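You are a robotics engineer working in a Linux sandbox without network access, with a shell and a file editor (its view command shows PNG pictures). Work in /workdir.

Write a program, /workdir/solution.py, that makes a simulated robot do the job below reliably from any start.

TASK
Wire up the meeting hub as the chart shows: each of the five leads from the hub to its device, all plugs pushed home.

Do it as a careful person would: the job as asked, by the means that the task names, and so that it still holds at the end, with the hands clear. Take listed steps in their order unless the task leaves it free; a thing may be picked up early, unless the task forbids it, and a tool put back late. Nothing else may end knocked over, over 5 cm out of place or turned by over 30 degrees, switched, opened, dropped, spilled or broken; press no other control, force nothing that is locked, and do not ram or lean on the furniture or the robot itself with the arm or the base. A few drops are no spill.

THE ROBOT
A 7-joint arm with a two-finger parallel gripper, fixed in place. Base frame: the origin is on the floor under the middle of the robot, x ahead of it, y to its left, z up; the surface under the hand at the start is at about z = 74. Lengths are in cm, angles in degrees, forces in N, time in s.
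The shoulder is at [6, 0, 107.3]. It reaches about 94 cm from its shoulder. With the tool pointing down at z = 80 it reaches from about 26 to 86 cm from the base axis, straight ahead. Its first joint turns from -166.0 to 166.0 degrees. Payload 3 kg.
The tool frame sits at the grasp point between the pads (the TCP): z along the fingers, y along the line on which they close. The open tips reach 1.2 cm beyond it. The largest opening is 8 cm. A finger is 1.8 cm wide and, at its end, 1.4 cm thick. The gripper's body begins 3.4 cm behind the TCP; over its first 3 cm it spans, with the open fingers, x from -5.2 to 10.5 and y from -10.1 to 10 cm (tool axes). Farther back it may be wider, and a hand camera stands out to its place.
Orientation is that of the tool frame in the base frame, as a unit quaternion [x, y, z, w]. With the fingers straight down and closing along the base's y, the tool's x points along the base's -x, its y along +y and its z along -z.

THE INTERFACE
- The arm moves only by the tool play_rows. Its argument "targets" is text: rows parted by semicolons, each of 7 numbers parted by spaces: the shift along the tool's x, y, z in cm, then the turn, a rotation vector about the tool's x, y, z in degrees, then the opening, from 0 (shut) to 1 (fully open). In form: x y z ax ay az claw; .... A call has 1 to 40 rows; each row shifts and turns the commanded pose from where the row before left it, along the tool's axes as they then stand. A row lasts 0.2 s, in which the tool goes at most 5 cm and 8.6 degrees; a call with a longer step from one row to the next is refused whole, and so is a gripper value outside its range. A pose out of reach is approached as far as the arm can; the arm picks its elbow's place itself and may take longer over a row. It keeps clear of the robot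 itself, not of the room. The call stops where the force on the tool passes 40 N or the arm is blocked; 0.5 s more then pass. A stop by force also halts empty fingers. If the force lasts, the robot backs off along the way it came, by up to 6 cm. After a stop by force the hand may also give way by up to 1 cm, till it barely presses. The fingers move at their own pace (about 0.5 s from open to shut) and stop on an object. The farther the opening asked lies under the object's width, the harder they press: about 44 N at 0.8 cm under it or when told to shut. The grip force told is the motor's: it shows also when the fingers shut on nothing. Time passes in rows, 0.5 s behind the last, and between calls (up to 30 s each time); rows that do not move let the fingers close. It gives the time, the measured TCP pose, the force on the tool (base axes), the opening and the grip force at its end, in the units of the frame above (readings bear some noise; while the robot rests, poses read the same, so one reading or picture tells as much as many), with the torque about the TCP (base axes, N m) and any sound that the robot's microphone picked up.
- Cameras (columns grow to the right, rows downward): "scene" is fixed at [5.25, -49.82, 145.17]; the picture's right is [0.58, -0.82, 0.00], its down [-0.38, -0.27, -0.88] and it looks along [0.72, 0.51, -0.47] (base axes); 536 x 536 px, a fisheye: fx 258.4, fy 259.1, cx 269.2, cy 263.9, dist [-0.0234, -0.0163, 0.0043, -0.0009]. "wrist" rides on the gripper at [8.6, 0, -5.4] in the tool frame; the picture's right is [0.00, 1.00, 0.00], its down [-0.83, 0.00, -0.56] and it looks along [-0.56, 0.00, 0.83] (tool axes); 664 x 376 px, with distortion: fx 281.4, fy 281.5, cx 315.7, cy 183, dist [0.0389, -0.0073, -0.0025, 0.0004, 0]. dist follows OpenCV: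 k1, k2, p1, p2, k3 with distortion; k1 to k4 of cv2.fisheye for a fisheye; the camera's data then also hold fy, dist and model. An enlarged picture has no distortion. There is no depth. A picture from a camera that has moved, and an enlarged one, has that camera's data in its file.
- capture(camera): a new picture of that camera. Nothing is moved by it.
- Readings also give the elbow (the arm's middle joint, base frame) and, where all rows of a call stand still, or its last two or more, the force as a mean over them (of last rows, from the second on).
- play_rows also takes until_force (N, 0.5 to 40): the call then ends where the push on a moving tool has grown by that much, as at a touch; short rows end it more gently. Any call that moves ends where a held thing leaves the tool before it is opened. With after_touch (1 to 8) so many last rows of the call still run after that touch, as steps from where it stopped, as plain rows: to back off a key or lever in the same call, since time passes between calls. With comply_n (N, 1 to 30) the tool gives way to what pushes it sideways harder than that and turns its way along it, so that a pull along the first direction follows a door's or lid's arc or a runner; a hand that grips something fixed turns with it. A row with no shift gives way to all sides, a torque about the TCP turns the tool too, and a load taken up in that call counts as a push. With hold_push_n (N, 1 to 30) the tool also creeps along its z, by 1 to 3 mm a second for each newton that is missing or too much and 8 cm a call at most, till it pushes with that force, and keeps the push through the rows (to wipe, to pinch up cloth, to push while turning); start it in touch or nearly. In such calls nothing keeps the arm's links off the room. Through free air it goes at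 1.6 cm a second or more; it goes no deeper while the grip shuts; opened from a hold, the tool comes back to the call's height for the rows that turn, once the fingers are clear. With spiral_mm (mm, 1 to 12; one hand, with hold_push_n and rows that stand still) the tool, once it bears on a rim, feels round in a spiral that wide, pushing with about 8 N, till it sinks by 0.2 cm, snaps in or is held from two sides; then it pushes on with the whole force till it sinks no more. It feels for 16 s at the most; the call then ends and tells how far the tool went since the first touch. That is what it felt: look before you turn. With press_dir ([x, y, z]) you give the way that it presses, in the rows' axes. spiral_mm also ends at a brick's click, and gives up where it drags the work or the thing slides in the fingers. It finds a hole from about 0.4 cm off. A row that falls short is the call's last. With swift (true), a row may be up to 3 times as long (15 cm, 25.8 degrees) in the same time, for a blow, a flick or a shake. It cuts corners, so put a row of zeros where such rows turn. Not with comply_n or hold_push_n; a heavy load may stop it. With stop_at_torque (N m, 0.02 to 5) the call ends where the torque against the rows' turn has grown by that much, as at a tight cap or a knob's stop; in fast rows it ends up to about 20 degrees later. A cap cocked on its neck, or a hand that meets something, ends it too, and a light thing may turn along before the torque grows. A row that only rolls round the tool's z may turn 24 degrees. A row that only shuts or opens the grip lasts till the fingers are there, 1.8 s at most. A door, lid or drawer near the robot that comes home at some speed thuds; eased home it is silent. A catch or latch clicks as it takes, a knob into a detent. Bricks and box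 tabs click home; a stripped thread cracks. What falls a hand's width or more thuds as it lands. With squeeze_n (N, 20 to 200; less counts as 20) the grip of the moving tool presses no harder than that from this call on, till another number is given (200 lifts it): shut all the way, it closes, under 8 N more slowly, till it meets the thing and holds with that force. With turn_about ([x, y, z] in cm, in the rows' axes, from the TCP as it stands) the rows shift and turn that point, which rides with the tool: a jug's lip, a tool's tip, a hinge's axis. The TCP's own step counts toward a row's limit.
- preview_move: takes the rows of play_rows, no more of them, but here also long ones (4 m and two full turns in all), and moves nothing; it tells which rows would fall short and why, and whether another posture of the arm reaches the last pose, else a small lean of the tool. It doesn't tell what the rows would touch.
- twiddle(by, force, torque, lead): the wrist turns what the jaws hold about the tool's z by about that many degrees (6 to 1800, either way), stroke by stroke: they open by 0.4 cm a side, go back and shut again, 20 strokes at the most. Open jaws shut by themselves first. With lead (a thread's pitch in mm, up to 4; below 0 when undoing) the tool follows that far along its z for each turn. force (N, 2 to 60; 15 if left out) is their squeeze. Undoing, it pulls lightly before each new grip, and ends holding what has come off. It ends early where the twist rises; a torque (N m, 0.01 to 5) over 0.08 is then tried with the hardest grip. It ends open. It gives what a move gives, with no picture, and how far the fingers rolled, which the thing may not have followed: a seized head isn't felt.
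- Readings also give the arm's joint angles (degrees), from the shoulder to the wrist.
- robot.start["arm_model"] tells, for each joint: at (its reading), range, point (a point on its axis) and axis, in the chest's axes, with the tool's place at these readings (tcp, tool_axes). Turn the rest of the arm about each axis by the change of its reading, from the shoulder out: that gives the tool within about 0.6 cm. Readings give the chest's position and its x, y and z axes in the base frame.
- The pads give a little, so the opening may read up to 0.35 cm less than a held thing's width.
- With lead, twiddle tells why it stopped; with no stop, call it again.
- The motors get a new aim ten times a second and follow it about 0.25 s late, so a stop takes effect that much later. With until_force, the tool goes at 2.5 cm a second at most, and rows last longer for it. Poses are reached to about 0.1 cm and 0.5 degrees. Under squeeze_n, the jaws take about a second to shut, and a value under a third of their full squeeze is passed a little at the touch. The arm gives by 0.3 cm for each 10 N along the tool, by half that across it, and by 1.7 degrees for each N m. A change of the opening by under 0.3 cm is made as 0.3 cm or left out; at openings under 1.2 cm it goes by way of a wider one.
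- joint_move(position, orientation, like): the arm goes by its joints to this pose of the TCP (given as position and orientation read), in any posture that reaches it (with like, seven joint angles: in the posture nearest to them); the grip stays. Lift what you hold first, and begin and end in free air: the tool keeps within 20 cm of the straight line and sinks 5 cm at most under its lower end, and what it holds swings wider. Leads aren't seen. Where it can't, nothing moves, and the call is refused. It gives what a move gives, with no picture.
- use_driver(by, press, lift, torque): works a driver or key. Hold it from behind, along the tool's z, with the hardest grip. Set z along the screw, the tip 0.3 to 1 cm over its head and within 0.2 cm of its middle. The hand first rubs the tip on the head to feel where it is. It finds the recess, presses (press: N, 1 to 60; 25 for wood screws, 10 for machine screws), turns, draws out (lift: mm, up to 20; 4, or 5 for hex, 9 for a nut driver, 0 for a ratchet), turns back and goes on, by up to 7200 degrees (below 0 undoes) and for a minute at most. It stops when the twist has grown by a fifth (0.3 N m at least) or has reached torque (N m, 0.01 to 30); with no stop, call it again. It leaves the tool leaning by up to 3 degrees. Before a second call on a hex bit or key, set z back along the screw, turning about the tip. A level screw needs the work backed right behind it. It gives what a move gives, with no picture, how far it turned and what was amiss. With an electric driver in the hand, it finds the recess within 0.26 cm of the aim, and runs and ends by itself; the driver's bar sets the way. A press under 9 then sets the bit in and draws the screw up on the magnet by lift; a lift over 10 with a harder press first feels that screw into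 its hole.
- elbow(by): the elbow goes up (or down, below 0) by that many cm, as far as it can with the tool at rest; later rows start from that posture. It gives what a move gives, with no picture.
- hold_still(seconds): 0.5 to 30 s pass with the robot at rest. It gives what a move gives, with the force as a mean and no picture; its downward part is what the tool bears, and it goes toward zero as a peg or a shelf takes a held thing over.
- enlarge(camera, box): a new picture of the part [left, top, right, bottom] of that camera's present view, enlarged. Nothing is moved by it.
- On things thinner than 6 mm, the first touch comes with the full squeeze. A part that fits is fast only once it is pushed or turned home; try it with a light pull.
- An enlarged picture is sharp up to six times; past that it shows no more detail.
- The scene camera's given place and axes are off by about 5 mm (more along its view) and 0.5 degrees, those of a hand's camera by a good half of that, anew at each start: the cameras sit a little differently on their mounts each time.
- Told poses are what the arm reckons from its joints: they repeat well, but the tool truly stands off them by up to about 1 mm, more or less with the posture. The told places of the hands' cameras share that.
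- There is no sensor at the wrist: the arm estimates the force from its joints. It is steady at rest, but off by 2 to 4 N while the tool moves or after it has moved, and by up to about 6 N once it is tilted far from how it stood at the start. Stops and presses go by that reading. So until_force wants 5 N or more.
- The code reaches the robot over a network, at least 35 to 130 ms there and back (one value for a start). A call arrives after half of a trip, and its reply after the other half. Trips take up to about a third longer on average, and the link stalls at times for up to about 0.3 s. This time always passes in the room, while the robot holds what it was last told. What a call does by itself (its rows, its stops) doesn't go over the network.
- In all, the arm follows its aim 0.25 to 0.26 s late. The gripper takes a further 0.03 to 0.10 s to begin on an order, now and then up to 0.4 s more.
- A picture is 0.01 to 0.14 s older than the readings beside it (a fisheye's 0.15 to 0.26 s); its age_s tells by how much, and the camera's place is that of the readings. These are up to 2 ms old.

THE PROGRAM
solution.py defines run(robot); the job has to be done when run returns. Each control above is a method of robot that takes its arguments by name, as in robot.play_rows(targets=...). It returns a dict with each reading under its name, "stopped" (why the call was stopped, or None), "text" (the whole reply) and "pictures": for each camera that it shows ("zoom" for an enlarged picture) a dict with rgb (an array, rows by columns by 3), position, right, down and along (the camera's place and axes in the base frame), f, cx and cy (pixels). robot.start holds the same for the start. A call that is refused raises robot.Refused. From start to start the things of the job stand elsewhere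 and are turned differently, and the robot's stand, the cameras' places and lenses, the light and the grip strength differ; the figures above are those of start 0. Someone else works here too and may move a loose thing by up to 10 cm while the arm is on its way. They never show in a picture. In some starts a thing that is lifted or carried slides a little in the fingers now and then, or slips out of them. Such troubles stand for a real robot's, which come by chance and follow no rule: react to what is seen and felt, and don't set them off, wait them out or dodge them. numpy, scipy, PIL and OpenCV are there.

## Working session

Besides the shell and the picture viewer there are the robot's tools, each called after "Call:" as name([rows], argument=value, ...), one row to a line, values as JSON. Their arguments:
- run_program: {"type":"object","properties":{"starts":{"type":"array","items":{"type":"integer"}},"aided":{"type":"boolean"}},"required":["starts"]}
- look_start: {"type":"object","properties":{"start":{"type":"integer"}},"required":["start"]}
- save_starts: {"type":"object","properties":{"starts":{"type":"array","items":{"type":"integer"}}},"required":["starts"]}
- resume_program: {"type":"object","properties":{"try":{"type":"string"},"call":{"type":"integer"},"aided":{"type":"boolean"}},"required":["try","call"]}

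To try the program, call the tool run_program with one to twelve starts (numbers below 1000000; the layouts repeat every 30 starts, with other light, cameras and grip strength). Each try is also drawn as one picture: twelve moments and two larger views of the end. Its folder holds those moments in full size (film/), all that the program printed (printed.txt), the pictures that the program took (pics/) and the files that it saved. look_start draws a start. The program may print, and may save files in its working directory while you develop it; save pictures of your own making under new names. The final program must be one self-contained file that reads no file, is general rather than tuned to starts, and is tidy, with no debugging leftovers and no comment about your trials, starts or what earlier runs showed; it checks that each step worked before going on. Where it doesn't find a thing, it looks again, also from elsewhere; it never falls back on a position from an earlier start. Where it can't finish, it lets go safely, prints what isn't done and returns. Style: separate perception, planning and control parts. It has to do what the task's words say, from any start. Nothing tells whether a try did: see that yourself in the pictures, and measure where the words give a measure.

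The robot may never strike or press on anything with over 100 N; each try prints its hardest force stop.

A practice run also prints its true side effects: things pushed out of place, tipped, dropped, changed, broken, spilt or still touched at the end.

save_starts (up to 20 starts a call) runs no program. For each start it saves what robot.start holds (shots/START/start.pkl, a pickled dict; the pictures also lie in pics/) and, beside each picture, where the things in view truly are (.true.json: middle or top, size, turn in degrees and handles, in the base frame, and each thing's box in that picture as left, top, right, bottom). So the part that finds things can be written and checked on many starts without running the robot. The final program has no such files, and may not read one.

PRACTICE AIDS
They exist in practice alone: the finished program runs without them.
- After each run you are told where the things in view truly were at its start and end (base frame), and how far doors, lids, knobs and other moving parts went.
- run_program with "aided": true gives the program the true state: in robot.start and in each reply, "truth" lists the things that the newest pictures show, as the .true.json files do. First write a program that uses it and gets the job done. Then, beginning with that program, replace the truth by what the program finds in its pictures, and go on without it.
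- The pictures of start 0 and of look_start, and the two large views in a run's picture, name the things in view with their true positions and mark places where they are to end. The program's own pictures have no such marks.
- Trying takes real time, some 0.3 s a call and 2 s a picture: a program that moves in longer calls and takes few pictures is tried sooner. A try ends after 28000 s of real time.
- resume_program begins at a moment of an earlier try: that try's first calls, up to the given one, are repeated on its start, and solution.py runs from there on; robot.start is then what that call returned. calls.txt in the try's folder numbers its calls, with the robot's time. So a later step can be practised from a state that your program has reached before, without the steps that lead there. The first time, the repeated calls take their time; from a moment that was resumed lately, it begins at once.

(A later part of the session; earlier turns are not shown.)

```bash
cd /workdir; cat src/g_job.py
```

```text
# ======================================================================================
# The job
# ======================================================================================

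class Job:
    """Looks, chooses a step and makes it, round after round, till all plugs are home."""

    MOST_ROUNDS = 60
    HOPELESS = 35       # no step is tried that costs more
    HOME_GAP = 0.3      # a plug that has not snapped in stands out by more

    def __init__(self, robot):
        self.arm = Arm(robot)
        self.sockets = []
        self.attempts = Counter()       # for each socket, how often its end was worked on
        self.setbacks = Counter()       # and how often that failed
        self.tried = []                 # the grasps made so far, each with its socket
        self.doubtful = set()           # sockets that a failed attempt may have left a plug in
        self.askew = set()              # sockets whose plug has sat askew in the fingers
        self.holding = None             # the grasp by which something is in the fingers
        self.table_z = 0.0              # where the fingers last felt the table

    def visit(self, pose):
        """Travel to a pose. Tells whether the hand got there."""
        try:
            self.arm.travel(pose)
        except Caught:
            raise
        except Trouble as trouble:
            note('visit', trouble)
            return False
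        return True

    def visit_one_of(self, poses):
        if not any(map(self.visit, poses)):
            raise Trouble("there is no way to look at a place")

    # ---- getting to know the bench

    def glimpse_row(self):
        """Look round from above till some socket plates are seen in a line."""
        arm, plates = self.arm, []
        first = np.clip(heading_of(arm.pose.at), 0, 50)
        for (radius, height, lean), swing in product(((44, 28, 12), (39, 30, 18), (54, 30, 5)),
                                                     (0, 35, -35, 70, -70)):
            ahead, left = direction(first + swing), direction(first + swing + 90)
            if not self.visit(Pose(radius * ahead + height * Z, hand_axes(first + swing, lean))):
                continue
            for side in (-35, 0, 35):
                middle = (radius + 22) * ahead + side * left + SOCKET_HEIGHT * Z
                plates += find_plates(arm.look(rectangle(middle, ahead, left, (32, 44))))
            row = line_up(plates)
            if len(row) >= len(LEADS):
                return row
        raise Trouble("the sockets were not found")

    def find_row(self):
        """Go along the row both ways till all sockets are seen; sets the bench frame."""
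        arm, plates = self.arm, self.set_bench(self.glimpse_row())
        for distance, lean in ((32, 8), (26, 15), (36, 0)):
            for outward in (Y, -Y):
                middle = 8 * outward + SOCKET_HEIGHT * Z
                while any((middle - plate.at) @ outward < 12 for plate in line_up(plates)):
                    if any(map(self.visit, lookouts(arm.camera_on_tool, middle, distance, lean))):
                        plates += find_plates(arm.look(rectangle(middle, Y, Z, (46, 14))))
                    middle = middle + 16 * outward
            row = line_up(plates)
            note('row', len(row), len(plates))
            if len(row) == 2 * len(LEADS):
                return self.set_bench(row)
        raise Trouble("not all ten sockets were found")

    def set_bench(self, plates):
        """Lay the bench frame along a row of plates. Gives them in the new frame."""
        places = np.array([p.at for p in plates])
        bench = Pose(places.mean(axis=0) - SOCKET_HEIGHT * Z, row_axes(places, plates[0].heading))
        self.arm.move_bench(bench)
        return [Pose(bench.local(place)) for place in places]

    def calibrate(self, hub):
        """Learn how the camera sits on the hand by seeing the hub's plates from many sides."""
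        arm, sightings, middle = self.arm, [], np.mean([p.at for p in hub], axis=0)
        for aside, *stance in ((0, 40, 10, 0, 0), (0, 32, 10, 0, 55), (14, 30, 5, 0, 0),
                               (0, 23, 20, -33, 0), (0, 20, 25, 0, 0), (0, 23, 20, 33, 0),
                               (-14, 30, 5, 0, 0), (0, 32, 10, 0, -55)):
            if not self.visit(viewpoint(arm.camera_on_tool, middle + aside * Y, *stance)):
                continue
            view = arm.look(rectangle(middle, Y, Z, (24, 5)))
            plates = [measure_plate(view, guess, 1.3) for guess in hub]
            sightings += [(view.camera, i, view.camera.local(plate.at))
                          for i, plate in enumerate(plates) if plate]
        if len(sightings) < 3 * len(hub):
            raise Trouble("the hub's sockets could not be measured")
        arm.mount, miss = calibrate_mount(sightings, [p.at for p in hub])
        note('mount', len(sightings), arm.mount.at.round(2), Rotation.from_matrix(arm.mount.axes).as_rotvec(degrees=True).round(2), round(miss, 3))
        if miss > 0.1:
            raise Trouble("the views of the hub don't agree")

    def study_socket(self, guess, on_hub, distance):
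        """Measure a socket, and read its kind and its label."""
        arm = self.arm
        for lean, heading in ((18, 0), (8, 15), (8, -15)):
            if not self.visit(viewpoint(arm.camera_on_tool, guess.at, distance, lean, heading)):
                continue
            view = arm.look(rectangle(guess.at + 0.6 * Z, Y, Z, (7.5, 5.5)))
            plate = measure_plate(view, guess, 1.3)
            label = socket_label(view, plate) if plate else None
            if label is not None:
                return Socket(plate, hole_kind(view, plate), label, on_hub)
        raise Trouble("a socket could not be made out")

    def read_chart(self):
        """Give each socket its lead, by the words at the two ends of the chart's lines. Tells
        whether they all matched a label."""
        arm = self.arm
        groups = [[s for s in self.sockets if s.on_hub == on_hub] for on_hub in (True, False)]
        words = [{colour: [] for colour in COLOURS} for _ in groups]
        middle = np.mean([s.plate.at[1] for s in groups[0]])
        for aside, height in ((0, 33), (14, 33), (-14, 33), (7, 27), (-7, 27), (28, 33), (-28, 33)):
            if not self.visit(Pose(np.array([-12, middle + aside, height]), hand_axes(0, 28))):
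                continue
            region = patch(np.array([14, middle + aside, 13]), -Y, -Z, (90, 32), 0.1)
            lines = chart_lines(arm.look(), region)
            if not lines:
                continue
            ends = np.concatenate(list(lines.values()))
            view = arm.look(np.vstack([ends + 14 * Y + 3 * Z, ends - 14 * Y - 3 * Z]))
            for colour, line in chart_lines(view, region).items():
                for seen, readings in zip(words, chart_labels(view, *line)):
                    seen[colour] += readings
            leads = [match_labels(seen, group) for seen, group in zip(words, groups)]
            note('chart', len(lines), [l and ''.join(c[0] for c in l) for l in leads])
            if all(leads):
                for socket, colour in zip(sum(groups, []), sum(leads, [])):
                    socket.colour = colour
                return True
        return False

    def learn_wiring(self):
        """Find the sockets, and the lead that belongs in each."""
        row = self.find_row()
        hub = hub_among(row)
        self.calibrate([row[i] for i in hub])
        for distance in (21, 19):
            sockets = [self.study_socket(plate, i in hub, distance) for i, plate in enumerate(row)]
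            row = self.set_bench([socket.plate for socket in sockets])
            self.sockets = [replace(socket, plate=plate) for socket, plate in zip(sockets, row)]
            note('bench', self.arm.bench.at.round(2), round(self.arm.bench.heading, 2), np.ptp([s.plate.at for s in self.sockets], axis=0).round(2))
            if self.read_chart():
                return
        raise Trouble("the chart could not be read")

    # ---- looking at the leads

    def survey(self, shift=0.0):
        """Map the table from a line of stations along the row."""
        arm = self.arm
        left, right = self.sockets[0].plate.at[1], self.sockets[-1].plate.at[1]
        table = TableMap(right - 22, left + 22,
                         [(s.colour, s.seat.at) for s in self.sockets if s.filled])
        stations = np.linspace(right + 3, left + 1, 5) + shift
        arm.grip(Arm.FULL_OPENING)
        for y in stations if arm.pose.at[1] < 0 else stations[::-1]:
            if any(map(self.visit, lookouts(arm.camera_on_tool, np.array([-10, y, 0]), 33, -12))):
                table.add(arm.look())
        return table

    def look_closely(self, table, end):
        """Look straight down on an end, and bring the map and the end up to date."""
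        arm, middle = self.arm, np.array([min(end.place[0] - 1, -6), end.place[1], 0])
        self.visit_one_of(lookouts(arm.camera_on_tool, middle + 11 * X, 37, -16))
        table.add(arm.look(rectangle(middle, X, Y, (15, 26))), overrule=True)
        near = [p for p in find_plugs(table, end.socket.colour, slack=0.25)
                if np.linalg.norm(p.at - end.place) < 3 and p.at[0] < -1.9]
        if near:
            plug = min(near, key=lambda p: np.linalg.norm(p.at - end.place))
            return replace(end, place=plug.at, plug=plug)
        return replace(end, plug=None)

    def gap_at(self, socket):
        """How far the plug stands out of a socket; None if there is none."""
        arm, seat = self.arm, socket.seat
        for aside in (0, 3):
            self.visit_one_of(lookouts(arm.camera_on_tool, seat.at + [9, aside, 0], 33, -16))
            view = arm.look(rectangle(seat.at, X, Y, (8, 7)))
            gap = gap_of_seated_plug(view, socket.colour, seat)
            if gap is not None:
                return gap
        return None

    # ---- taking and letting go

    def lower_fingers(self, grasp):
        """Bring the open fingers down; unless they are to stay above it, till they feel the
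        table."""
        arm = self.arm
        goal = grasp.pose.shifted(self.table_z * Z)
        arm.play([goal.shifted(0.4 * Z)], step=0.5, rest=1, until_force=7)
        if arm.pose.at[2] > goal.at[2] + 0.75:
            raise Trouble("the fingers came down on something")
        if grasp.gap:
            arm.play([goal], step=0.25, rest=1, until_force=7)
        elif arm.play([goal.shifted(-0.7 * Z)], step=0.12, until_force=6):
            self.table_z = float(np.clip(arm.pose.at[2] - grasp.pose.at[2] - 0.05, -0.4, 0.3))
        arm.aim = at_height(goal, arm.pose.at[2])

    def take(self, grasp, width, squeeze=200):
        """Lower the fingers round something and close them on it."""
        arm = self.arm
        arm.travel(at_height(grasp.pose, CARRY_HEIGHT), [grasp.pose, *grasp.onward])
        arm.grip(grasp.opening)
        self.lower_fingers(grasp)
        arm.grip(0, squeeze_n=squeeze)
        note('grip', arm.width, (arm.pose.at - grasp.pose.at).round(2), arm.force.round(1), arm.reading['joint angles'])
        if not width - 0.23 < arm.width < width + 0.1:
            raise Trouble(f"the fingers closed to {arm.width} cm, not on what was meant")
        self.holding = grasp

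    def take_levelled(self, grasp, kind):
        """Take a plug that a bent cord may tip up: hold it lightly with the fingers off the table,
        and press it flat before they close hard."""
        arm, gap = self.arm, 0.53 * kind.height
        self.take(replace(grasp, pose=grasp.pose.shifted(gap * Z), gap=gap), kind.width, squeeze=20)
        arm.play([arm.aim.shifted(-(gap + 0.6) * Z)], step=0.08, until_force=14)
        note('level', (arm.pose.at - grasp.pose.at).round(2), arm.force.round(1), round(self.table_z, 2))
        arm.play([at_height(arm.aim, arm.pose.at[2])], rest=3, squeeze_n=200)

    def pick_plug(self, end, grasp):
        """Take a plug and lift it. Gives its expected pose in the tool frame."""
        arm = self.arm
        if end.socket in self.askew and not grasp.gap:
            self.take_levelled(grasp, end.socket.kind)
        else:
            self.take(grasp, end.socket.kind.width)
        ahead = (end.plug.at - arm.pose.at) @ end.plug.axes[:, 0]
        above = arm.pose.at[2] - self.table_z - finger_height(grasp.hold.lean)
        held = replace(grasp.hold, setback=ahead + BODY_LENGTH / 2).plug_in_tool(end.socket.kind)
        arm.move(*way_out(arm.aim, grasp.slide_back), step=1.0, until_force=arm.CORD_PULL)
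        return held @ Pose(-above * Z)

    def rise(self, height=CARRY_HEIGHT + 1):
        """Go up, and away from the sockets. If a cord holds the hand back, follow its pull, so
        that it goes slack and falls off."""
        arm = self.arm
        for _ in range(6):
            clear = arm.aim.shifted(1.8 * Z)
            top = at_height(clear_of_row(clear, 1.0), max(height, clear.at[2]))
            if not arm.play([clear, top], rest=1, until_force=arm.CORD_PULL):
                return
            arm.play([arm.aim.shifted(0.5 * Z)], rest=1)
            note('SNAG', arm.pose.at.round(1), arm.force.round(1))
            pull = direction(heading_of(arm.force + 2 * X))
            arm.play([clear_of_row(arm.aim.shifted(3 * pull))], until_force=arm.CORD_PULL)

    def release(self):
        arm = self.arm
        arm.aim = arm.pose
        arm.grip(max(arm.width + 0.9, 1.5))
        self.holding = None

    def put_down(self, table, socket, spot=None):
        """Lay a socket's plug on a spot, else on free table nearby; if its cord catches, as near
        as it gets."""
        arm, grasp = self.arm, self.holding
        arm.aim = arm.pose
        height = finger_height(grasp.hold.lean) + grasp.gap + self.table_z
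        if arm.pose.at[2] > height + 0.8:
            if spot is None:
                spot, _ = free_spots(table, self.sockets, socket, arm.pose.at)[0]
            down = Pose(spot + height * Z, hand_axes(0, grasp.hold.lean))
            with suppress(Trouble):
                arm.move(at_height(clear_of_row(arm.aim, 2.5), CARRY_HEIGHT),
                         until_force=arm.CORD_PULL)
                arm.carry(down)
                arm.travel(at_height(down, CARRY_HEIGHT), [down])
            arm.play([at_height(arm.pose, height)], step=0.25, until_force=7)
        self.release()

    # ---- plugging in

    def measure_held(self, socket, held, views):
        """Where the plug now sits in the fingers."""
        arm = self.arm
        if arm.width < socket.kind.width - 0.4:
            raise Trouble("the plug slipped out of the fingers")
        found = find_held_plug([replace(view, camera=arm.camera_on_tool) for view in views],
                               socket.colour, held)
        note('held', found and held.local(found.at).round(2), found and Rotation.from_matrix(held.axes.T @ found.axes).as_rotvec(degrees=True).round(1), arm.width)
        if found is None or abs(lean_for(found) - self.holding.hold.lean) > 10:
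            self.askew.add(socket)
            raise Trouble("the plug is not seen to sit straight in the fingers")
        return found

    def sight(self, socket, held):
        """Bring the plug beside its socket and measure both; the plug is seen before and after
        the hand tips forward, against two backgrounds. Gives the plate and the held plug."""
        arm, round_plug, plate = self.arm, held.place(2.0 * plug_corners(socket.kind)), None
        taken = [s.plate.at[1] - socket.plate.at[1] for s in self.sockets if s.filled]
        side = -np.sign(min([*taken, 12 * np.sign(socket.plate.at[1])], key=abs))
        for aside in (5.8 * side, -5.8 * side):
            beside = tool_pose_to_seat(socket.seat, held).shifted([-4.5, aside, 3.5])
            arm.carry(beside)
            views = [arm.look(arm.pose.place(round_plug))]
            arm.travel(beside, way_in(socket, tool_pose_to_seat(socket.seat, held)))
            views.append(arm.look(arm.pose.place(round_plug)))
            plate = measure_plate(arm.look(rectangle(socket.plate.at, Y, Z, (5, 4))),
                                  socket.plate, 0.7, depth_doubt=0.1)
            note('plate', plate and (plate.at - socket.plate.at).round(2), arm.reading['joint angles'])
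            if plate:
                break
        return plate or socket.plate, self.measure_held(socket, held, views)

    def enter(self, socket, home):
        """Bring the tip into the hole; if it meets the rim, feel round for the hole."""
        arm, tip = self.arm, socket.kind.tip
        *approach, before, _ = way_in(socket, home)
        arm.move(*approach, until_force=arm.CORD_PULL)
        arm.settle(before)
        arm.sounds.clear()
        stopped = arm.play([arm.aim.shifted(home.at - before.at)], step=0.3, until_force=8)
        note('in', (arm.pose.at - home.at).round(2), arm.force.round(1), arm.sounds, arm.reading['joint angles'])
        if stopped and home.at[0] - arm.pose.at[0] > (tip + 0.5) / 2:
            arm.play([], rest=2, hold_push_n=12, spiral_mm=4,
                     press_dir=list(map(float, X @ arm.aim.axes)))
            arm.aim = arm.pose
            note('spiral', (arm.pose.at - home.at).round(2), arm.force.round(1), [l for l in arm.reading['text'].splitlines() if 'sank' in l or 'felt' in l or 'spiral' in l])

    def push(self):
        """Push on in ever smaller steps till the plug has snapped in and bears on its stop, which
        comes a little later. Tells whether it snapped in."""
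        arm, enough = self.arm, 30.0
        for _ in range(11):
            push = -arm.force[0]
            if arm.sounds:
                enough = min(enough, max(push + 5, 16))
            if push > enough:
                break
            if arm.play([arm.aim.shifted(np.clip((33 - push) / 45, 0.12, 0.45) * X)], step=0.25,
                        rest=1):
                break
            note('push', arm.pose.at[0].round(2), arm.force.round(1), arm.sounds)
        arm.play([arm.aim.shifted(-0.8 * (arm.aim.at[0] - arm.pose.at[0]) * X)], rest=1)
        return any("snap" in sound for sound in arm.sounds)

    def plug_in(self, end, grasp):
        """Take an end's plug and push it home."""
        arm, socket = self.arm, end.socket
        held = self.pick_plug(end, grasp)
        for _ in range(3):
            plate, held = self.sight(socket, held)
            home = home_pose(replace(socket, plate=plate), held)
            if home is None:
                raise Trouble("the plug is held too short for this socket")
            self.doubtful.add(socket)
            self.enter(socket, home)
            if self.push():
                self.doubtful.discard(socket)
                socket.filled = True
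                self.release()
                return
            arm.move(arm.pose.shifted(-3.5 * X), step=0.5)
            self.rise()
        self.askew.add(socket)
        raise Trouble("the plug did not go home")

    def press_home(self, socket, gap):
        """Take a plug that stands out of its socket and push it home."""
        socket.filled, grasp = False, seated_grasp(socket, gap)
        self.doubtful.add(socket)
        self.arm.travel(upright(grasp.pose))
        self.take(grasp, socket.kind.width)
        self.arm.sounds.clear()
        self.push()
        self.release()
        self.rise()

    def check(self, socket):
        """See whether a socket's plug is home; one that stands out is pushed in."""
        gap = self.gap_at(socket)
        if gap is not None and gap > self.HOME_GAP:
            self.press_home(socket, gap)
            gap = self.gap_at(socket)
        socket.filled = gap is not None and gap <= self.HOME_GAP
        if gap is None or socket.filled:
            self.doubtful.discard(socket)

    # ---- freeing a plug that can't be taken as it lies

    def move_plug(self, table, end, grasp):
        """Take a plug and lay it on free table."""
        self.pick_plug(end, grasp)
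        self.put_down(table, end.socket, end.detour)

    def drag_clear(self, grasp):
        """Pinch the cord behind a plug and draw the plug onto free table."""
        arm = self.arm
        self.take(grasp, CORD_WIDTH, squeeze=20)
        stopped = arm.play([arm.aim.shifted(1.3 * Z), grasp.goal.shifted(1.3 * Z),
                            grasp.goal.shifted(0.6 * Z)], step=0.5, until_force=arm.CORD_PULL)
        self.release()
        back = direction(heading_of(grasp.pose.at - grasp.goal.at))
        arm.play([clear_of_row(arm.aim.shifted(1.5 * back + Z))], until_force=arm.CORD_PULL)
        if stopped:
            raise Caught("the cord could not be drawn all the way")

    def unplug(self, table, socket, grasp):
        """Take a plug out again whose lead hems another in, and lay it on free table."""
        self.take(grasp, socket.kind.width)
        socket.filled = False
        self.doubtful.add(socket)
        self.arm.move(self.arm.aim.shifted(-grasp.slide_back * X), step=0.3)
        self.put_down(table, socket)
        self.attempts.clear()
        self.setbacks = Counter({socket: 2})

    # ---- the order of things

    def effort(self, table, end, ends):
        """How ill it suits to deal with an end now. Those go first that lie in the way of others,
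        lie so near to the row that they must be drawn out, must not roll over, or belong to a
        lead that is already stretched across the table."""
        grasps = plug_grasps(table, end, end.socket.holds)
        if grasps:
            cost = grasps[0].cost + 5 * sum(burial(end, other) for other in ends)
        else:
            cost = (-1 if end.place[0] > -6 else 5) + 2 * self.attempts[end.socket]
        begun = any(s.filled for s in self.sockets if s.colour == end.socket.colour)
        return (cost + 2.5 * self.setbacks[end.socket] - (end.socket.kind is not JACK)
                - 2 * max(burial(other, end) for other in ends)
                + end.journey / (-25 if begun else 25))

    def choose_end(self, table, ends):
        """The end to deal with next."""
        tangle = Tangle(table, self.sockets, ends)
        options = [(self.effort(table, end, ends) + tangle.plugging_cost(end), end) for end in ends]
        for end in ends:
            grasps = plug_grasps(table, end, MOVING_HOLDS)
            way = grasps and tangle.uncrossing(
                end, free_spots(table, self.sockets, end.socket, end.place))
            if way:
                options.append((grasps[0].cost + way[1] + 4 * self.attempts[end.socket],
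                                replace(end, detour=way[0])))
        note('tangle', ' '.join('%s<%s%s' % (a[0], b[0], ''.join('+' if s > 0 else '-' for s in p)) for (a, b), p in tangle.passes.items() if p), '|', ' '.join('%s%s%s %.1f' % (e.socket.colour[0], 'DH'[e.socket.on_hub], '' if e.detour is None else e.detour[:2].round(), c) for c, e in sorted(options, key=lambda o: o[0])))
        return min(options, key=lambda option: option[0])[1]

    def misgiving(self, socket, grasp):
        """A cost for taking hold of a lead where that has not helped before."""
        radius = 1.0 if grasp.hold else 3.0
        return sum(5 * np.exp(-np.sum((grasp.pose.at - earlier.pose.at) ** 2) / radius ** 2)
                   for owner, earlier in self.tried if owner is socket)

    def choose_step(self, table, end, ends):
        """The best thing to do for an end, and its grasp."""
        deadlock = min(max(burial(end, other) for other in ends),
                       max(burial(other, end) for other in ends)) / self.attempts[end.socket]
        holds = end.socket.holds if end.detour is None else ()
        drags = cord_drags(table, self.sockets, end, self.arm.linkage.chest.at)
        ways = [(partial(self.plug_in, end), 4 * deadlock, plug_grasps(table, end, holds)),
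                (partial(self.move_plug, table, end), 3, plug_grasps(table, end, MOVING_HOLDS)),
                (self.drag_clear, 3, drags)]
        ways += [(partial(self.unplug, table, s), 14 + unplugging_cost(table, end, s),
                  [seated_grasp(s)]) for s in self.sockets if s.filled]
        options = [(cost + grasp.cost + self.misgiving(end.socket, grasp), step, grasp)
                   for step, cost, grasps in ways for grasp in grasps]
        out_of_reach = Counter()
        for cost, step, grasp in sorted(options, key=lambda option: option[0]):
            if cost < self.HOPELESS and out_of_reach[grasp.hold] < (4 if grasp.hold else 20):
                if self.arm.can_reach(at_height(grasp.pose, CARRY_HEIGHT),
                                      [grasp.pose, *grasp.onward]):
                    note('step', getattr(step, 'func', step).__name__, '%.1f %.1f open %.1f gap %.1f back %d' % (cost, grasp.cost, grasp.opening, grasp.gap, grasp.slide_back), grasp.hold, grasp.pose.at.round(1), grasp.goal and grasp.goal.at.round(1), sum(out_of_reach.values()))
                    return step, grasp
                out_of_reach[grasp.hold] += 1
        raise Trouble("neither its plug nor its cord can be taken")

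    def work_on(self, table, end, ends):
        """Plug an end in, or else free it."""
        socket = end.socket
        self.attempts[socket] += 1
        try:
            end = self.look_closely(table, end)
            note('END', end.socket, end.place.round(1), end.plug and round(end.plug.heading), ''.join('01'[s.filled] for s in self.sockets))
            step, grasp = self.choose_step(table, end, ends)
            self.tried.append((socket, grasp))
            step(grasp)
            self.rise()
        except Trouble as trouble:
            print(f"Trouble with {socket}: {trouble}")
            note('TROUBLE', trouble)
            self.setbacks[socket] += 1
            if self.holding and self.holding.hold and self.arm.width > CORD_WIDTH:
                self.put_down(table, socket)
            self.stand_clear()

    def play_round(self):
        """Deal with one loose end. Tells whether all plugs were seen to be home."""
        last_look = all(s.filled for s in self.sockets)
        for socket in self.sockets:
            if last_look or socket in self.doubtful:
                self.check(socket)
        if all(s.filled for s in self.sockets):
            return last_look
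        for shift in (0, 8, -8):
            table = self.survey(shift)
            ends = loose_ends(table, self.sockets)
            if ends:
                self.work_on(table, self.choose_end(table, ends), ends)
                return False
        self.doubtful = set(self.sockets)
        raise Trouble("no loose end is in sight")

    def wire_up(self):
        failures_in_a_row = 0
        for _ in range(self.MOST_ROUNDS):
            try:
                if self.play_round():
                    return
                failures_in_a_row = 0
            except Trouble as trouble:
                print(f"Trouble: {trouble}")
                note('TROUBLE', trouble)
                self.stand_clear()
                failures_in_a_row += 1
                if failures_in_a_row > 3:
                    return

    def stand_clear(self):
        """Let go, and rise so high that no cord can hang on the hand."""
        self.release()
        self.rise(ROW_HEIGHT + 5)


def run(robot):
    job = Job(robot)
    try:
        job.learn_wiring()
        job.wire_up()
        job.stand_clear()
    except Trouble as trouble:
        print(f"Stopped: {trouble}")
    undone = [str(socket) for socket in job.sockets if not socket.filled]
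    if not any(socket.colour for socket in job.sockets):
        print("Not done: no lead is plugged in.")
    else:
        print(f"Not done: {', '.join(undone)}." if undone else "All ten plugs are home.")
```

```bash
cd /workdir; cp -r src tmp/src_v23; python dev/final.py; python -m py_compile solution.py; rm -rf __pycache__; cp solution.py tmp/final_v23.py; ls runs | tail -15; grep -E "tangle|step|END|TROUBLE|grip" runs/031_start6035/printed.txt | cut -c1-220 | head -90
```

```text
2076 lines
030_start9015
030_start9016
030_start9018
031_start6003
031_start6007
031_start6016
031_start6021
031_start6023
031_start6024
031_start6025
031_start6026
031_start6027
031_start6029
031_start6035
031_start6079
```

```bash
cd /workdir; sed -n 330,372p src/e_plan.py; cat dev/lib.py; cat dev/t20.py
```

```text
            grasps.append(Grasp(pose, 2 * half, cost, gap, slide_back, hold))
    return sorted(grasps, key=lambda grasp: grasp.cost)


def seated_grasp(socket, standing_out=0.0):
    """The way to take a plug that is in its socket."""
    hold = socket.holds[0]
    pose = tool_pose_to_seat(socket.seat, hold.plug_in_tool(socket.kind))
    return Grasp(pose.shifted(-standing_out * X), socket.kind.width + 1.1, gap=CORD_WIDTH,
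                 slide_back=socket.kind.tip + 2, hold=hold)


def at_height(pose, height):
    return Pose(np.r_[pose.at[:2], height], pose.axes)


def clear_of_row(pose, room=0.5):
    return pose.shifted(-max(intrusion(pose) + room, 0) * X)


def upright(pose):
    """Where the hand carries a plug from or to a pose: upright, which leaves the wrist most
    room, and well before the row."""
    return clear_of_row(Pose(np.array([max(pose.at[0], -15), pose.at[1], CARRY_HEIGHT + 0.8]),
                             hand_axes(0, 0)), 4.0)


def way_out(pose, slide_back):
    """Waypoints that draw a held plug out from whatever lies near its tip, and lift it."""
    raised = pose.shifted(0.7 * Z + 0.5 * direction(pose.heading))
    drawn = clear_of_row(raised.shifted(slide_back * direction(pose.heading)))
    return [raised, drawn, at_height(drawn, CARRY_HEIGHT)]


def shade(places, socket):
    """How far, from 0 to 1, plugs lying at `places` are hemmed in once a socket is filled."""
    ahead, aside = places[..., 0], np.abs(places[..., 1] - socket.plate.at[1])
    return np.clip((4.8 - aside) / 2, 0, 1) * np.clip((ahead + 18) / 8, 0, 1)


def burial(end, other):
    """How far, from 0 to 1, plugging one loose end in would lay its lead over another."""
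    if other.socket is end.socket:
import glob, sys, pickle, os
_ns = globals()
for _f in sorted(glob.glob('/workdir/src/*.py')):
    exec(compile(open(_f).read(), _f, 'exec'), _ns)
sys.path.insert(0, '/workdir/dev')
from mont import mont
def load(d):
    log = sum([pickle.load(open(f, 'rb')) for f in sorted(glob.glob(d + '/log*.pkl'))], [])
    flip = 1 if os.path.exists(d + '/log.pkl') else -1
    for e in log:
        e['view'] = View(np.ascontiguousarray(cv2.imdecode(e.pop('png'), cv2.IMREAD_COLOR)[..., ::flip]), Pose(e['at'], e['axes']), e['focal'], e['centre'], e['dist'])
        e['tool'] = Pose(*e['tool']); e['bench'] = Pose(*e['bench']); e['cam'] = Pose(*e['cam']); e['mount'] = Pose(*e.get('mount', (np.zeros(3), np.eye(3))))
    return log
def rundir(s):
    return sorted(glob.glob('/workdir/runs/*_start%s' % s))[-1] if isinstance(s, int) or s.isdigit() else s
def note(*a): print(*a, end=" | ")
PAL = dict(red=(255,40,40), orange=(255,150,0), green=(0,220,0), white=(255,255,255), yellow=(240,240,0))
def draw_map(t, k=1):
    im = np.zeros(t.table.shape + (3,), np.uint8); im[t.table] = (40,50,80)
    for c, m in t.leads.items(): im[m] = PAL[c]
    return cv2.resize(im[::-1, ::-1], None, fx=k, fy=k, interpolation=cv2.INTER_NEAREST)
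def map_px(t, p, k=1):
    c = (np.asarray(p)[..., :2] - t.low) / t.STEP
    return np.round((np.array(t.table.shape) - 0.5 - c)[..., ::-1] * k).astype(np.int32)
def true_plugs(e):
    out = []
    for th in e['truth'] or []:
        if th['name'].endswith('plug'):
            c = th['name'].split()[0]; h = th['yaw'] + 90
            p = Pose(np.array(th['centre']) + direction(h) * (1.0 - LEADS[c].tip) / 2, turn(Z, h))
            out.append((c, e['bench'].inverse() @ p, th))
    return out
import re, json
def nums(s): return [float(v) for v in re.findall(r'-?\d+\.?\d*(?:e[-+]\d+)?', s)]
class Run:
    """Views of a run from its pics/ folder."""
    def __init__(s, d):
        s.d = d = rundir(d); s.notes = open(d + '/notes.txt').read().splitlines()
        m = nums(next(l for l in s.notes if 'mount' in l).split('mount')[1]); s.mount = small_pose(m[1:7])
        b = nums(next(l for l in s.notes if 'bench' in l).split('bench')[1]); s.bench = Pose(np.array(b[:3]), turn(Z, b[3]))
        moves = {int(l.split()[0]) for l in open(d + '/replies.txt')} | {int(l[1:].split()[0]) for l in s.notes if 'refused' in l}
        files = sorted(glob.glob(d + '/pics/*.png'), key=lambda f: int(os.path.basename(f).split('_')[0]))[2:]
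        s.files = dict(zip([c for c in range(1, max(moves) + 5) if c not in moves], files))
        s.calls = sorted(s.files)
    def before(s, c): return max(k for k in s.calls if k <= c)
    def view(s, c):
        f = s.files[s.before(c)]; p = json.load(open(f[:-3] + 'json')); p['rgb'] = np.ascontiguousarray(cv2.imread(f)[..., ::-1])
        v = View.of(p); return replace(v, camera=s.bench.inverse() @ v.camera @ s.mount)
    def sockets(s, c):
        ys=[40.5,25.5,11.9,7.5,3.1,-1.3,-5.7,-16.4,-26.9,-38.1]; cs='green red green red orange white yellow orange white yellow'.split()
        out=[Socket(Pose(np.array([0,y,3.2])),LEADS[k],None,2<=i<=6,k) for i,(y,k) in enumerate(zip(ys,cs))]; cur=None
        for l in s.notes:
            if l.startswith('[') and int(l[1:].split()[0])<=c:
                if ' END ' in l:
                    cur=next(o for o in out if str(o) in l)
                    if len(l.split()[-1])==10:
                        for o,f in zip(out,l.split()[-1]): o.filled=f=='1'
                if '] in ' in l: cur.filled=True
        s.cur=cur
        return out
    def table(s, c, close=True, sockets=None):
        """The map after the close look at call c."""
        i = s.calls.index(s.before(c)); t = TableMap(-60, 63, [(o.colour,o.seat.at) for o in sockets or s.sockets(c) if o.filled])
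        for k in s.calls[i - 5:i]: t.add(s.view(k))
        if close: t.add(s.view(c), overrule=True)
        return t
    def job(s, c):
        st = pickle.load(open('/workdir/shots/%d/start.pkl' % (int(s.d.split('start')[-1].split('_')[0]) % 30), 'rb'))
        class R: start = st
        j = Job(R); j.arm.move_bench(j.arm.bench.inverse() @ s.bench); j.arm.mount = s.mount; j.sockets = s.sockets(c)
        l = [l for l in open(s.d + '/replies.txt') if int(l.split()[0]) <= c][-1]
        j.arm.reading = dict(st, **{'joint angles': nums(l.split('joint angles')[1])[:7]})
        return j
# t20.py "start:round,round ..." scale : choices on recorded surveys
from cache import *
import time
ims=[];names=[]; sc=float(sys.argv[2])
for part in sys.argv[1].split():
    s,ks=part.split(':'); ks=list(map(int,ks.split(','))) if ks else range(99)
    for k,(r,c,so,t) in enumerate(rounds(s)):
        if k>max(ks): break
        if k in ks:
            j=r.job(c); j.sockets=so; t0=time.process_time(); ends=loose_ends(t,so); print(s,k,c,end=' '); e=j.choose_end(t,ends); print('cpu %.1f'%(time.process_time()-t0))
            im=np.ascontiguousarray(draw_map(t)); tg=Tangle(t,so,ends)
            for pair in combinations(tg.courses,2):
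                for p in crossings(*(tg.courses[c].points for c in pair))[0]: cv2.circle(im,tuple(map(int,map_px(t,p))),13,PAL[t.uppermost(pair,p)],2)
            cv2.circle(im,tuple(map(int,map_px(t,e.place))),30,(255,0,255),2)
            if e.detour is not None: cv2.arrowedLine(im,tuple(map(int,map_px(t,e.place))),tuple(map(int,map_px(t,e.detour))),(0,255,255),3)
            ims.append(cv2.resize(im[:,150:1080],None,fx=sc,fy=sc,interpolation=cv2.INTER_AREA)); names.append('%s@%d'%(s,c))
mont(ims,'/workdir/tmp/m.png',int(1700/(930*sc)),names)
```

```bash
cd /workdir; ls runs/031_start6035; grep -E "tangle|step|END|TROUBLE|grip" runs/031_start6035/notes.txt | cut -c1-230 | head -120; cat dev/cache.py
```

```text
calls.txt
film
film.png
notes.txt
pics
printed.txt
replies.txt
solution.py
[70 73s] tangle r<g- g<r- w<g+ g<w+ | wH[-19.  25.] -8.9 yD -0.9 oD 0.0 yH 1.9 wD 3.4 oH 7.0 gD 7.7 wH 9.0 gH 9.9 rD 11.9 rH 12.2
[73 85s] END the white lead at the hub [-8.7 10.9  0.5] -29 0000000000
[73 85s] step move_plug 3.0 0.0 open 3.3 gap 0.0 back 1 Hold(lean=0, setback=1.5, cost=0.0) [-8.7 10.9  1.2] None 0
[81 99s] grip 1.62 [ 0.03 -0.   -0.02] [-1.4  0.7 -0.3] [30.3, 35.1, -0.4, 122.8, 0.1, 22.0, 59.3]
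[100 135s] tangle r<g- g<r- w<g+ | yD -0.9 oD 0.0 gH 0.5 yH 1.9 rH 2.4 wD 3.4 oH 6.5 rD 11.9 gD 13.3 wH 26.2
[102 139s] END the yellow lead at its device [-10.  -36.1   0.6] 9 0000000000
[102 139s] step plug_in 0.0 0.0 open 3.1 gap 0.0 back 1 Hold(lean=28, setback=2.85, cost=0.0) [-11.4 -36.4   1.5] None 0
[108 152s] grip 1.43 [-0.05 -0.02 -0.02] [-2.   0.9 -1.4] [-20.1, 30.2, 0.7, 130.3, 113.6, 13.6, -139.8]
[138 196s] tangle r<g- g<r- w<g+ | oD 0.0 yH 0.3 gH 0.5 rH 2.4 wD 3.4 oH 7.0 rD 11.9 gD 13.3 wH 26.2
[141 202s] END the orange lead at its device [ -6.9 -15.3   0.6] 27 0000000001
[141 202s] step plug_in 0.0 0.0 open 2.8 gap 0.0 back 1 Hold(lean=28, setback=2.85, cost=0.0) [ -8.1 -15.9   1.5] None 0
[149 217s] grip 1.11 [-0.01 -0.02 -0.02] [-0.2 -0.4 -0.6] [15.0, 30.2, -9.2, 131.5, 121.0, 15.7, -137.6]
[179 262s] tangle r<g- g<r- w<g+ | yH 0.4 gH 0.5 rH 2.4 wD 3.4 oH 5.9 rD 11.9 gD 13.3 wH 26.3
[183 269s] END the yellow lead at the hub [-11.8 -25.3   0.6] 7 0000000101
[183 269s] step plug_in 3.0 0.0 open 3.1 gap 0.0 back 1 Hold(lean=15, setback=2.1, cost=0.0) [-12.4 -25.3   1.4] None 0
[189 282s] grip 1.45 [-0.01 -0.01 -0.02] [-0.4  1.5 -1. ] [-24.4, 28.5, 10.7, 149.7, -2.4, -11.8, -19.8]
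[218 330s] tangle r<g- g<r- o<y- w<g+ | wD -0.4 gH 0.5 rH 2.4 oH 6.8 rD 11.9 gD 13.3 wH 26.4
[221 334s] END the white lead at its device [-11.9   0.5   0.5] -24 0000001101
[221 334s] step plug_in 0.0 0.0 open 3.3 gap 0.0 back 1 Hold(lean=28, setback=2.85, cost=0.0) [-13.1   1.    1.5] None 0
[228 348s] grip 1.62 [0.03 0.01 0.01] [-3.3 -0.1 -1.4] [73.4, 41.1, -38.2, 146.9, 10.0, -12.4, 58.8]
[260 403s] tangle r<g- g<r- o<w+- o<y- w<g+ y<w+ | oH 1.7 rH 2.3 gH 5.3 gD 6.3 rD 11.9 wH 21.9
[263 408s] END the orange lead at the hub [-11.9  -5.5   0.6] 21 0000001111
[263 408s] step plug_in 0.0 0.0 open 2.8 gap 0.0 back 1 Hold(lean=15, setback=2.1, cost=0.0) [-12.5  -5.7   1.4] None 0
[269 420s] grip 1.11 [-0.01  0.01 -0.02] [ 0.4  2.1 -0.2] [8.9, 28.4, 4.3, 149.1, 0.0, -12.0, -8.5]
[298 466s] tangle r<g- g<r- w<o-+ o<y- w<g+ y<w+ | rH 2.3 gH 5.3 gD 6.3 rD 11.9 wH 20.7
[303 473s] END the red lead at the hub [-16.8  28.6   0.6] 27 0000101111
[303 473s] step plug_in 2.0 2.0 open 2.8 gap 0.5 back 1 Hold(lean=15, setback=2.1, cost=0.0) [-17.3  28.3   1.8] None 0
[308 484s] grip 1.11 [ 0.08  0.02 -0.04] [-1.4 -0.1 -1.7] [57.8, 38.4, -8.8, 122.0, -5.6, 6.3, 30.1]
[338 531s] tangle r<g- g<r- r<w- w<o-+ o<y- g<w- y<w+ | wH 2.5 rD 7.2 gD 15.5 gH 23.7
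[341 536s] END the white lead at the hub [-19.5  13.    0.5] 89 0001101111
[341 536s] step plug_in 3.7 3.7 open 3.3 gap 0.5 back 7 Hold(lean=15, setback=2.1, cost=0.0) [-19.6  12.4   1.8] None 0
[346 546s] grip 1.6 [ 0.01 -0.03 -0.06] [-0.6  1.   2.7] [8.9, 30.1, 25.5, 143.8, 9.8, 0.8, -68.2]
[378 599s] tangle o<r+- w<r+ r<w+ o<w- o<y- y<w+ | rD 0.3 gH 5.1 gD 5.8
[380 603s] END the red lead at its device [-21.   18.2   0.6] 83 0001111111
[380 603s] step plug_in 0.6 0.6 open 2.8 gap 0.0 back 1 Hold(lean=28, setback=2.85, cost=0.0) [-21.2  16.8   1.5] None 0
[386 617s] grip 1.11 [ 0.07  0.08 -0.01] [-0.8  1.6  0.8] [28.4, 31.1, 17.4, 131.0, 103.0, 9.7, -142.8]
[417 665s] tangle o<r+- r<g- g<r- w<r+ r<w+ o<g-+ o<w- o<y- w<g+ g<w+ y<w+ | gD 2.4 gH 5.2
[420 671s] END the green lead at its device [-10.3  17.2   0.6] 53 0101111111
[420 671s] step plug_in 2.0 2.0 open 2.8 gap 0.5 back 1 Hold(lean=28, setback=2.85, cost=0.0) [-11.1  16.1   1.9] None 0
[426 683s] grip 1.18 [-0.    0.   -0.06] [-0.2  0.   1.6] [16.2, 39.3, 15.4, 134.1, -7.9, -18.0, -18.4]
[436 701s] TROUBLE the plug is not seen to sit straight in the fingers
[458 740s] tangle g<r-+ w<r+ r<w+ o<w-+- o<y- y<w+ | gH -0.8 gD 3.8
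[461 745s] END the green lead at the hub [-5.4  6.1  0.6] 45 0101111111
[461 745s] step unplug 16.1 0.0 open 2.3 gap 0.5 back 3 Hold(lean=15, setback=2.1, cost=0.0) [-2.1  7.5  4. ] None 0
[470 759s] grip 1.11 [-0.07  0.03  0.  ] [0.  2.7 0.2] [35.6, 35.1, -10.9, 123.6, -3.5, 8.5, 30.7]
[498 798s] tangle o<r+- g<r-+ w<r+ r<w+ o<w-+- o<y- y<w+ | gH -1.4 gD 0.7 rH 8.7
[501 804s] END the green lead at the hub [-4.9  5.4  0.6] 37 0100111111
[501 804s] step unplug 17.5 0.0 open 2.3 gap 0.5 back 3 Hold(lean=15, setback=2.1, cost=0.0) [-2.1  3.1  4. ] None 0
[510 817s] grip 1.13 [-0.03  0.01 -0.06] [-0.3  1.   0.2] [31.0, 33.6, -10.2, 127.1, -2.6, 6.0, 25.7]
[538 862s] tangle r<o- g<r-+ w<r+ r<w+ g<o- o<w-+- o<y- y<w+ | gD 1.4 rH 3.0 oH 3.4 gH 5.1
[543 870s] END the green lead at its device [-5.8 33.5  0.6] 48 0100011111
[543 870s] step plug_in 1.0 1.0 open 3.6 gap 0.0 back 1 Hold(lean=28, setback=2.85, cost=0.0) [-6.7 32.5  1.5] None 0
[552 886s] grip 1.11 [ 0.03 -0.01 -0.02] [-0.9  1.   0.3] [55.3, 50.1, -11.2, 105.1, -1.8, -1.5, 20.0]
[583 930s] tangle r<o- g<r-+ w<r+ r<w+ g<o- o<w-+- o<y- w<g+ g<w+ y<w+ | rH -2.9 gH -0.7 oH 12.3
[586 935s] END the red lead at the hub [-4.5  9.4  0.6] -21 1100011111
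[586 935s] step plug_in 1.0 0.3 open 2.8 gap 0.0 back 1 Hold(lean=15, setback=2.4, cost=0.3) [-5.4  9.7  1.4] None 0
[595 951s] grip 1.47 [ 0.06 -0.01  0.01] [-0.6  1.1 -0.7] [45.9, 38.1, -17.1, 123.5, -9.0, 11.0, 62.8]
[595 951s] TROUBLE the fingers closed to 1.47 cm, not on what was meant
[609 978s] tangle r<o- g<r-+ w<r+ r<w+ g<o- o<w-+- o<y- w<g+ g<w+ y<w+ | gH -0.7 rH 1.6 oH 12.3
[612 982s] END the green lead at the hub [-2.6  2.9  0.6] 14 1100011111
[612 982s] step drag_clear 11.6 8.6 open 1.5 gap 0.0 back 0 None [-13.6   6.4   1.2] [-17.5  11.5   1.2] 0
[621 999s] grip 0.32 [ 0.05  0.03 -0.03] [-0.3 -0.3 -0.4] [38.8, 29.6, -8.2, 135.4, 14.8, 15.8, 104.1]
[637 1028s] tangle r<o- g<r-+ w<r+ r<w+ g<o- o<w-+- o<y- w<g+ y<w+ | rH 1.9 oH 10.4 gH 13.6
[640 1032s] END the red lead at the hub [-4.   8.7  0.6] -8 1100011111
[640 1032s] step plug_in 1.9 0.5 open 1.9 gap 0.0 back 1 Hold(lean=15, setback=2.1, cost=0.0) [-4.6  8.8  1.4] None 0
[649 1050s] grip 1.39 [0.07 0.01 0.  ] [-1.8  0.1  0. ] [41.8, 37.9, -14.3, 124.6, -4.8, 6.9, 43.8]
[649 1050s] TROUBLE the fingers closed to 1.39 cm, not on what was meant
[663 1076s] tangle r<o- g<r-+ w<r+ r<w+ g<o- o<w-+- o<y- w<g+ y<w+ | rH 6.3 oH 10.4 gH 13.8
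[666 1082s] END the red lead at the hub [-4.   8.8  0.6] -6 1100011111
[666 1082s] step plug_in 7.1 2.8 open 2.8 gap 0.5 back 1 Hold(lean=28, setback=2.85, cost=0.8) [-5.4  9.   1.9] None 0
[675 1096s] grip 1.43 [ 0.08 -0.08 -0.08] [-0.4  2.   0.4] [61.5, 43.3, -29.5, 130.3, 6.0, -8.8, 42.6]
[675 1096s] TROUBLE the fingers closed to 1.43 cm, not on what was meant
[689 1124s] tangle r<o- g<r-+ w<r+ r<w+ g<o- o<w-+- o<y- w<g+ y<w+ | rH 9.1 gH 13.8 oH 18.3
[692 1129s] END the red lead at the hub [-4.   8.8  0.6] -6 1100011111
[692 1129s] step plug_in 8.7 0.1 open 2.3 gap 0.0 back 1 Hold(lean=15, setback=2.1, cost=0.0) [-4.6  8.9  1.4] None 0
[701 1145s] grip 1.45 [ 0.03  0.02 -0.02] [-0.6  0.4  1. ] [40.8, 37.8, -13.5, 124.7, -5.2, 6.3, 42.0]
[701 1145s] TROUBLE the fingers closed to 1.45 cm, not on what was meant
[715 1171s] tangle r<o- g<r-+ w<r+ r<w+ g<o- o<w-+- o<y- w<g+ y<w+ | oH 10.4 gH 14.0 rH 15.2
[718 1176s] END the orange lead at the hub [-2.1 13.5  0.6] 31 1100011111
[718 1176s] step plug_in 6.1 2.8 open 3.1 gap 0.0 back 1 Hold(lean=28, setback=2.85, cost=0.8) [-3.3 12.8  1.5] None 0
[727 1192s] grip 1.2 [-0.32  0.12  0.04] [-10.9  -0.2   2. ] [52.8, 43.9, -20.8, 124.5, 3.6, -10.0, 29.9]
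[737 1204s] TROUBLE the plug is not seen to sit straight in the fingers
[761 1250s] tangle r<o- g<r-+ w<r+ r<w+ g<o- o<w-+- o<y- w<g+ y<w+ | gH 7.7 rH 9.2 oH 21.3
[764 1255s] END the green lead at the hub [-10.3   1.7   0.6] 144 1100011111
[764 1255s] step unplug 17.0 0.0 open 2.8 gap 0.5 back 2 Hold(lean=15, setback=2.1, cost=0.0) [-2.1 -1.3  4.1] None 0
[772 1268s] grip 1.64 [ 0.03 -0.04  0.02] [-0.9  0.9  0.8] [25.0, 32.0, -8.5, 129.9, -2.3, 4.2, 20.5]
[800 1308s] tangle r<o- g<r-+ w<r+ r<w+ g<o- o<w-+- y<o+ w<g+ y<w+ | rH -0.2 wH[-14.   7.] 0.1 gH 7.3 oH 16.5 wH 25.9
[803 1314s] END the red lead at the hub [-5.4  7.7  0.6] -28 1100001111
[803 1314s] step plug_in 1.7 0.8 open 2.8 gap 0.0 back 1 Hold(lean=28, setback=2.85, cost=0.8) [-6.6  8.4  1.5] None 0
[812 1329s] grip 1.49 [-0.05  0.07  0.  ] [-0.6  0.5 -0.4] [71.9, 45.7, -38.6, 129.0, -1.7, 3.7, 74.9]
[812 1329s] TROUBLE the fingers closed to 1.49 cm, not on what was meant
[826 1356s] tangle r<o- g<r-+ w<r+ r<w+ g<o- o<w-+- o<y- g<w- y<w+ | wH[-14.   7.] 0.3 rH 3.1 wH 7.7 oH 17.0 gH 26.6
[829 1361s] END the white lead at the hub [-7.2 -3.2  0.5] -12 1100001111
[829 1361s] step move_plug 3.1 0.1 open 2.8 gap 0.0 back 1 Hold(lean=0, setback=1.5, cost=0.0) [-7.2 -3.2  1.2] None 0
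[838 1376s] grip 1.66 [ 0.02  0.05 -0.01] [0.7 0.5 1.3] [15.7, 31.2, -0.2, 131.0, 0.8, 18.0, 26.4]
[858 1414s] tangle r<o- g<r-+ w<r+ r<w-+ g<o- o<w+-+- o<y- w<g+ y<w+ | rH 7.1 gH 10.7 oH 14.2 wH 36.0
[861 1419s] END the red lead at the hub [-5.4  7.7  0.6] -36 1100001111
[861 1419s] step plug_in 5.9 1.4 open 3.6 gap 0.0 back 1 Hold(lean=15, setback=1.7, cost=0.4) [-5.6  7.8  1.4] None 0
[870 1434s] grip 1.13 [ 0.04 -0.02 -0.01] [-0.8  0.2  0.4] [44.6, 37.2, -17.3, 126.2, -8.2, 8.4, 59.3]
[902 1481s] tangle r<o- g<r-+ w<r+ g<o- o<w+-+- o<y- w<g+ y<w+ | gH 6.8 oH 12.4 wH 27.1
[905 1487s] END the green lead at the hub [-15.4  -0.4   0.6] -61 1101001111
[905 1487s] step plug_in 1.8 0.5 open 2.3 gap 0.0 back 1 Hold(lean=15, setback=1.7, cost=0.4) [-15.5  -0.3   1.4] None 0
[910 1499s] grip 1.11 [-0.   -0.08  0.  ] [-0.7 -0.1  0.8] [56.3, 29.2, -28.9, 144.7, -8.0, 9.6, 99.1]
[941 1550s] tangle r<o- r<g+ w<r+ r<w+- g<o- w<o+ o<y- y<w+ | oH 3.4 wH 9.8
[944 1555s] END the orange lead at the hub [-7.5 19.   0.6] -30 1111001111
[944 1555s] step plug_in 0.0 0.0 open 2.8 gap 0.0 back 1 Hold(lean=15, setback=2.1, cost=0.0) [-8.  19.3  1.4] None 0
[953 1570s] grip 1.55 [ 0.05  0.02 -0.06] [-1.5  0.4  0.4] [52.2, 40.1, -14.4, 114.9, -13.4, 21.7, 83.7]
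[953 1570s] TROUBLE the fingers closed to 1.55 cm, not on what was meant
[966 1595s] tangle r<o- r<g+ w<r+ r<w+- g<o- w<o+ o<y- y<w+ | oH 5.9 wH 9.8
[969 1600s] END the orange lead at the hub [-7.5 19.   0.6] -30 1111001111
[969 1600s] step plug_in 4.0 1.3 open 3.2 gap 0.0 back 1 Hold(lean=28, setback=2.85, cost=0.8) [-8.6 19.7  1.5] None 0
[976 1614s] grip 1.09 [ 0.01 -0.01 -0.03] [-0.4 -0.6 -0.2] [69.4, 44.2, -28.9, 114.4, -19.8, 24.4, 104.2]
[1010 1670s] tangle r<g+ w<r+ r<w+- w<o-+ o<y- y<w+ | wH 10.7
[1013 1674s] END the white lead at the hub [-10.1   6.2   0.5] 99 1111101111
[1013 1674s] step unplug 19.1 0.0 open 2.3 gap 0.5 back 3 Hold(lean=15, setback=2.1, cost=0.0) [-2.1  7.5  4. ] None 0
[1020 1685s] grip 1.13 [-0.01 -0.   -0.02] [-1.   0.5  0.2] [35.0, 35.1, -10.4, 123.5, -4.7, 8.5, 31.7]
[1048 1729s] tangle r<g+ g<r+ w<r+ r<w+- w<o-+ o<y- y<w+ | wH[-13.   7.] 1.1 wH 3.1 rH 11.5
[1051 1734s] END the white lead at the hub [-12.    9.6   0.5] 126 1110101111
[1051 1734s] step move_plug 6.1 3.1 open 3.2 gap 0.0 back 1 Hold(lean=0, setback=0.6, cost=0.3) [-12.5  10.3   1.2] None 0
[1059 1749s] grip 0.94 [ 0.04 -0.    0.09] [-0.7  0.1  2.5] [31.2, 31.5, 0.1, 130.3, -0.6, 18.0, -78.0]
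# cache survey maps of runs: cache.py 018 020
from lib import *
from multiprocessing import Pool
def pack(t): return dict(leads={c:np.packbits(m) for c,m in t.leads.items()},table=np.packbits(t.table),hanging=np.packbits(t.hanging),bare=np.packbits(t.bare))
def unpack(d,sockets):
    t=TableMap(-60,63,[(o.colour,o.seat.at) for o in sockets if o.filled]); sh=t.table.shape
    u=lambda b:np.unpackbits(b)[:sh[0]*sh[1]].reshape(sh).astype(bool)
    t.leads={c:u(b) for c,b in d['leads'].items()}; t.table=u(d['table']); t.hanging=u(d['hanging']); t.bare=u(d['bare']); return t
def do(d):
    if os.path.exists(d+'/maps.pkl') or 'END' not in open(d+'/notes.txt').read(): return
    r=Run(d); out={}
    for l in [l for l in r.notes if ' END ' in l]:
        c=int(l[1:].split()[0]); out[c]=pack(r.table(c,False))
    pickle.dump(out,open(d+'/maps.pkl','wb'))
def rounds(s):
    r=Run(s)
    for c,d in pickle.load(open(r.d+'/maps.pkl','rb')).items():
        so=r.sockets(c); yield r,c,so,unpack(d,so)
if __name__=='__main__':
    cv2.setNumThreads(1)
    with Pool(6) as p: p.map(do,sum([sorted(glob.glob('/workdir/runs/%s_*'%a)) for a in sys.argv[1:]],[]),1)
```

```bash
cd /workdir/dev; nproc; (time python cache.py 029 031) 2>&1 | tail -4; python t20.py "6035:0,1,2,6,7,8" 0.9
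```

```text
2

real	3m27.774s
user	6m2.282s
sys	0m32.754s
6035 0 73 tangle r<g- g<r- w<g+ g<w+ | wH[-19.  25.] -8.9 yD -0.9 oD 0.0 yH 1.9 wD 3.4 oH 6.5 gD 7.7 wH 8.8 gH 9.8 rD 11.9 rH 12.3 | cpu 7.5
6035 1 102 tangle r<g- g<r- w<g+ | yD -0.9 oD 0.0 gH 0.5 yH 1.9 rH 2.4 wD 3.5 oH 6.5 rD 11.9 gD 13.3 wH 26.1 | cpu 1.3
6035 2 141 tangle r<g- g<r- w<g+ | oD 0.0 yH 0.3 gH 0.5 rH 2.4 wD 3.4 oH 7.6 rD 11.9 gD 13.3 wH 26.1 | cpu 1.2
6035 6 303 tangle r<g- g<r- w<o-+ o<y- w<g+ y<w+ | rH 2.3 gH 5.3 gD 6.3 rD 11.9 wH 20.6 | cpu 0.8
6035 7 341 tangle r<g- g<r- w<r+ w<o-+-+ o<y- g<w- y<w+ | wH 4.0 rD 5.8 gD 15.5 gH 23.6 | cpu 0.7
6035 8 380 tangle o<r+- w<r+ r<w+ o<w- o<y- y<w+ | rD 0.3 gH 5.2 gD 5.9 | cpu 0.5
```

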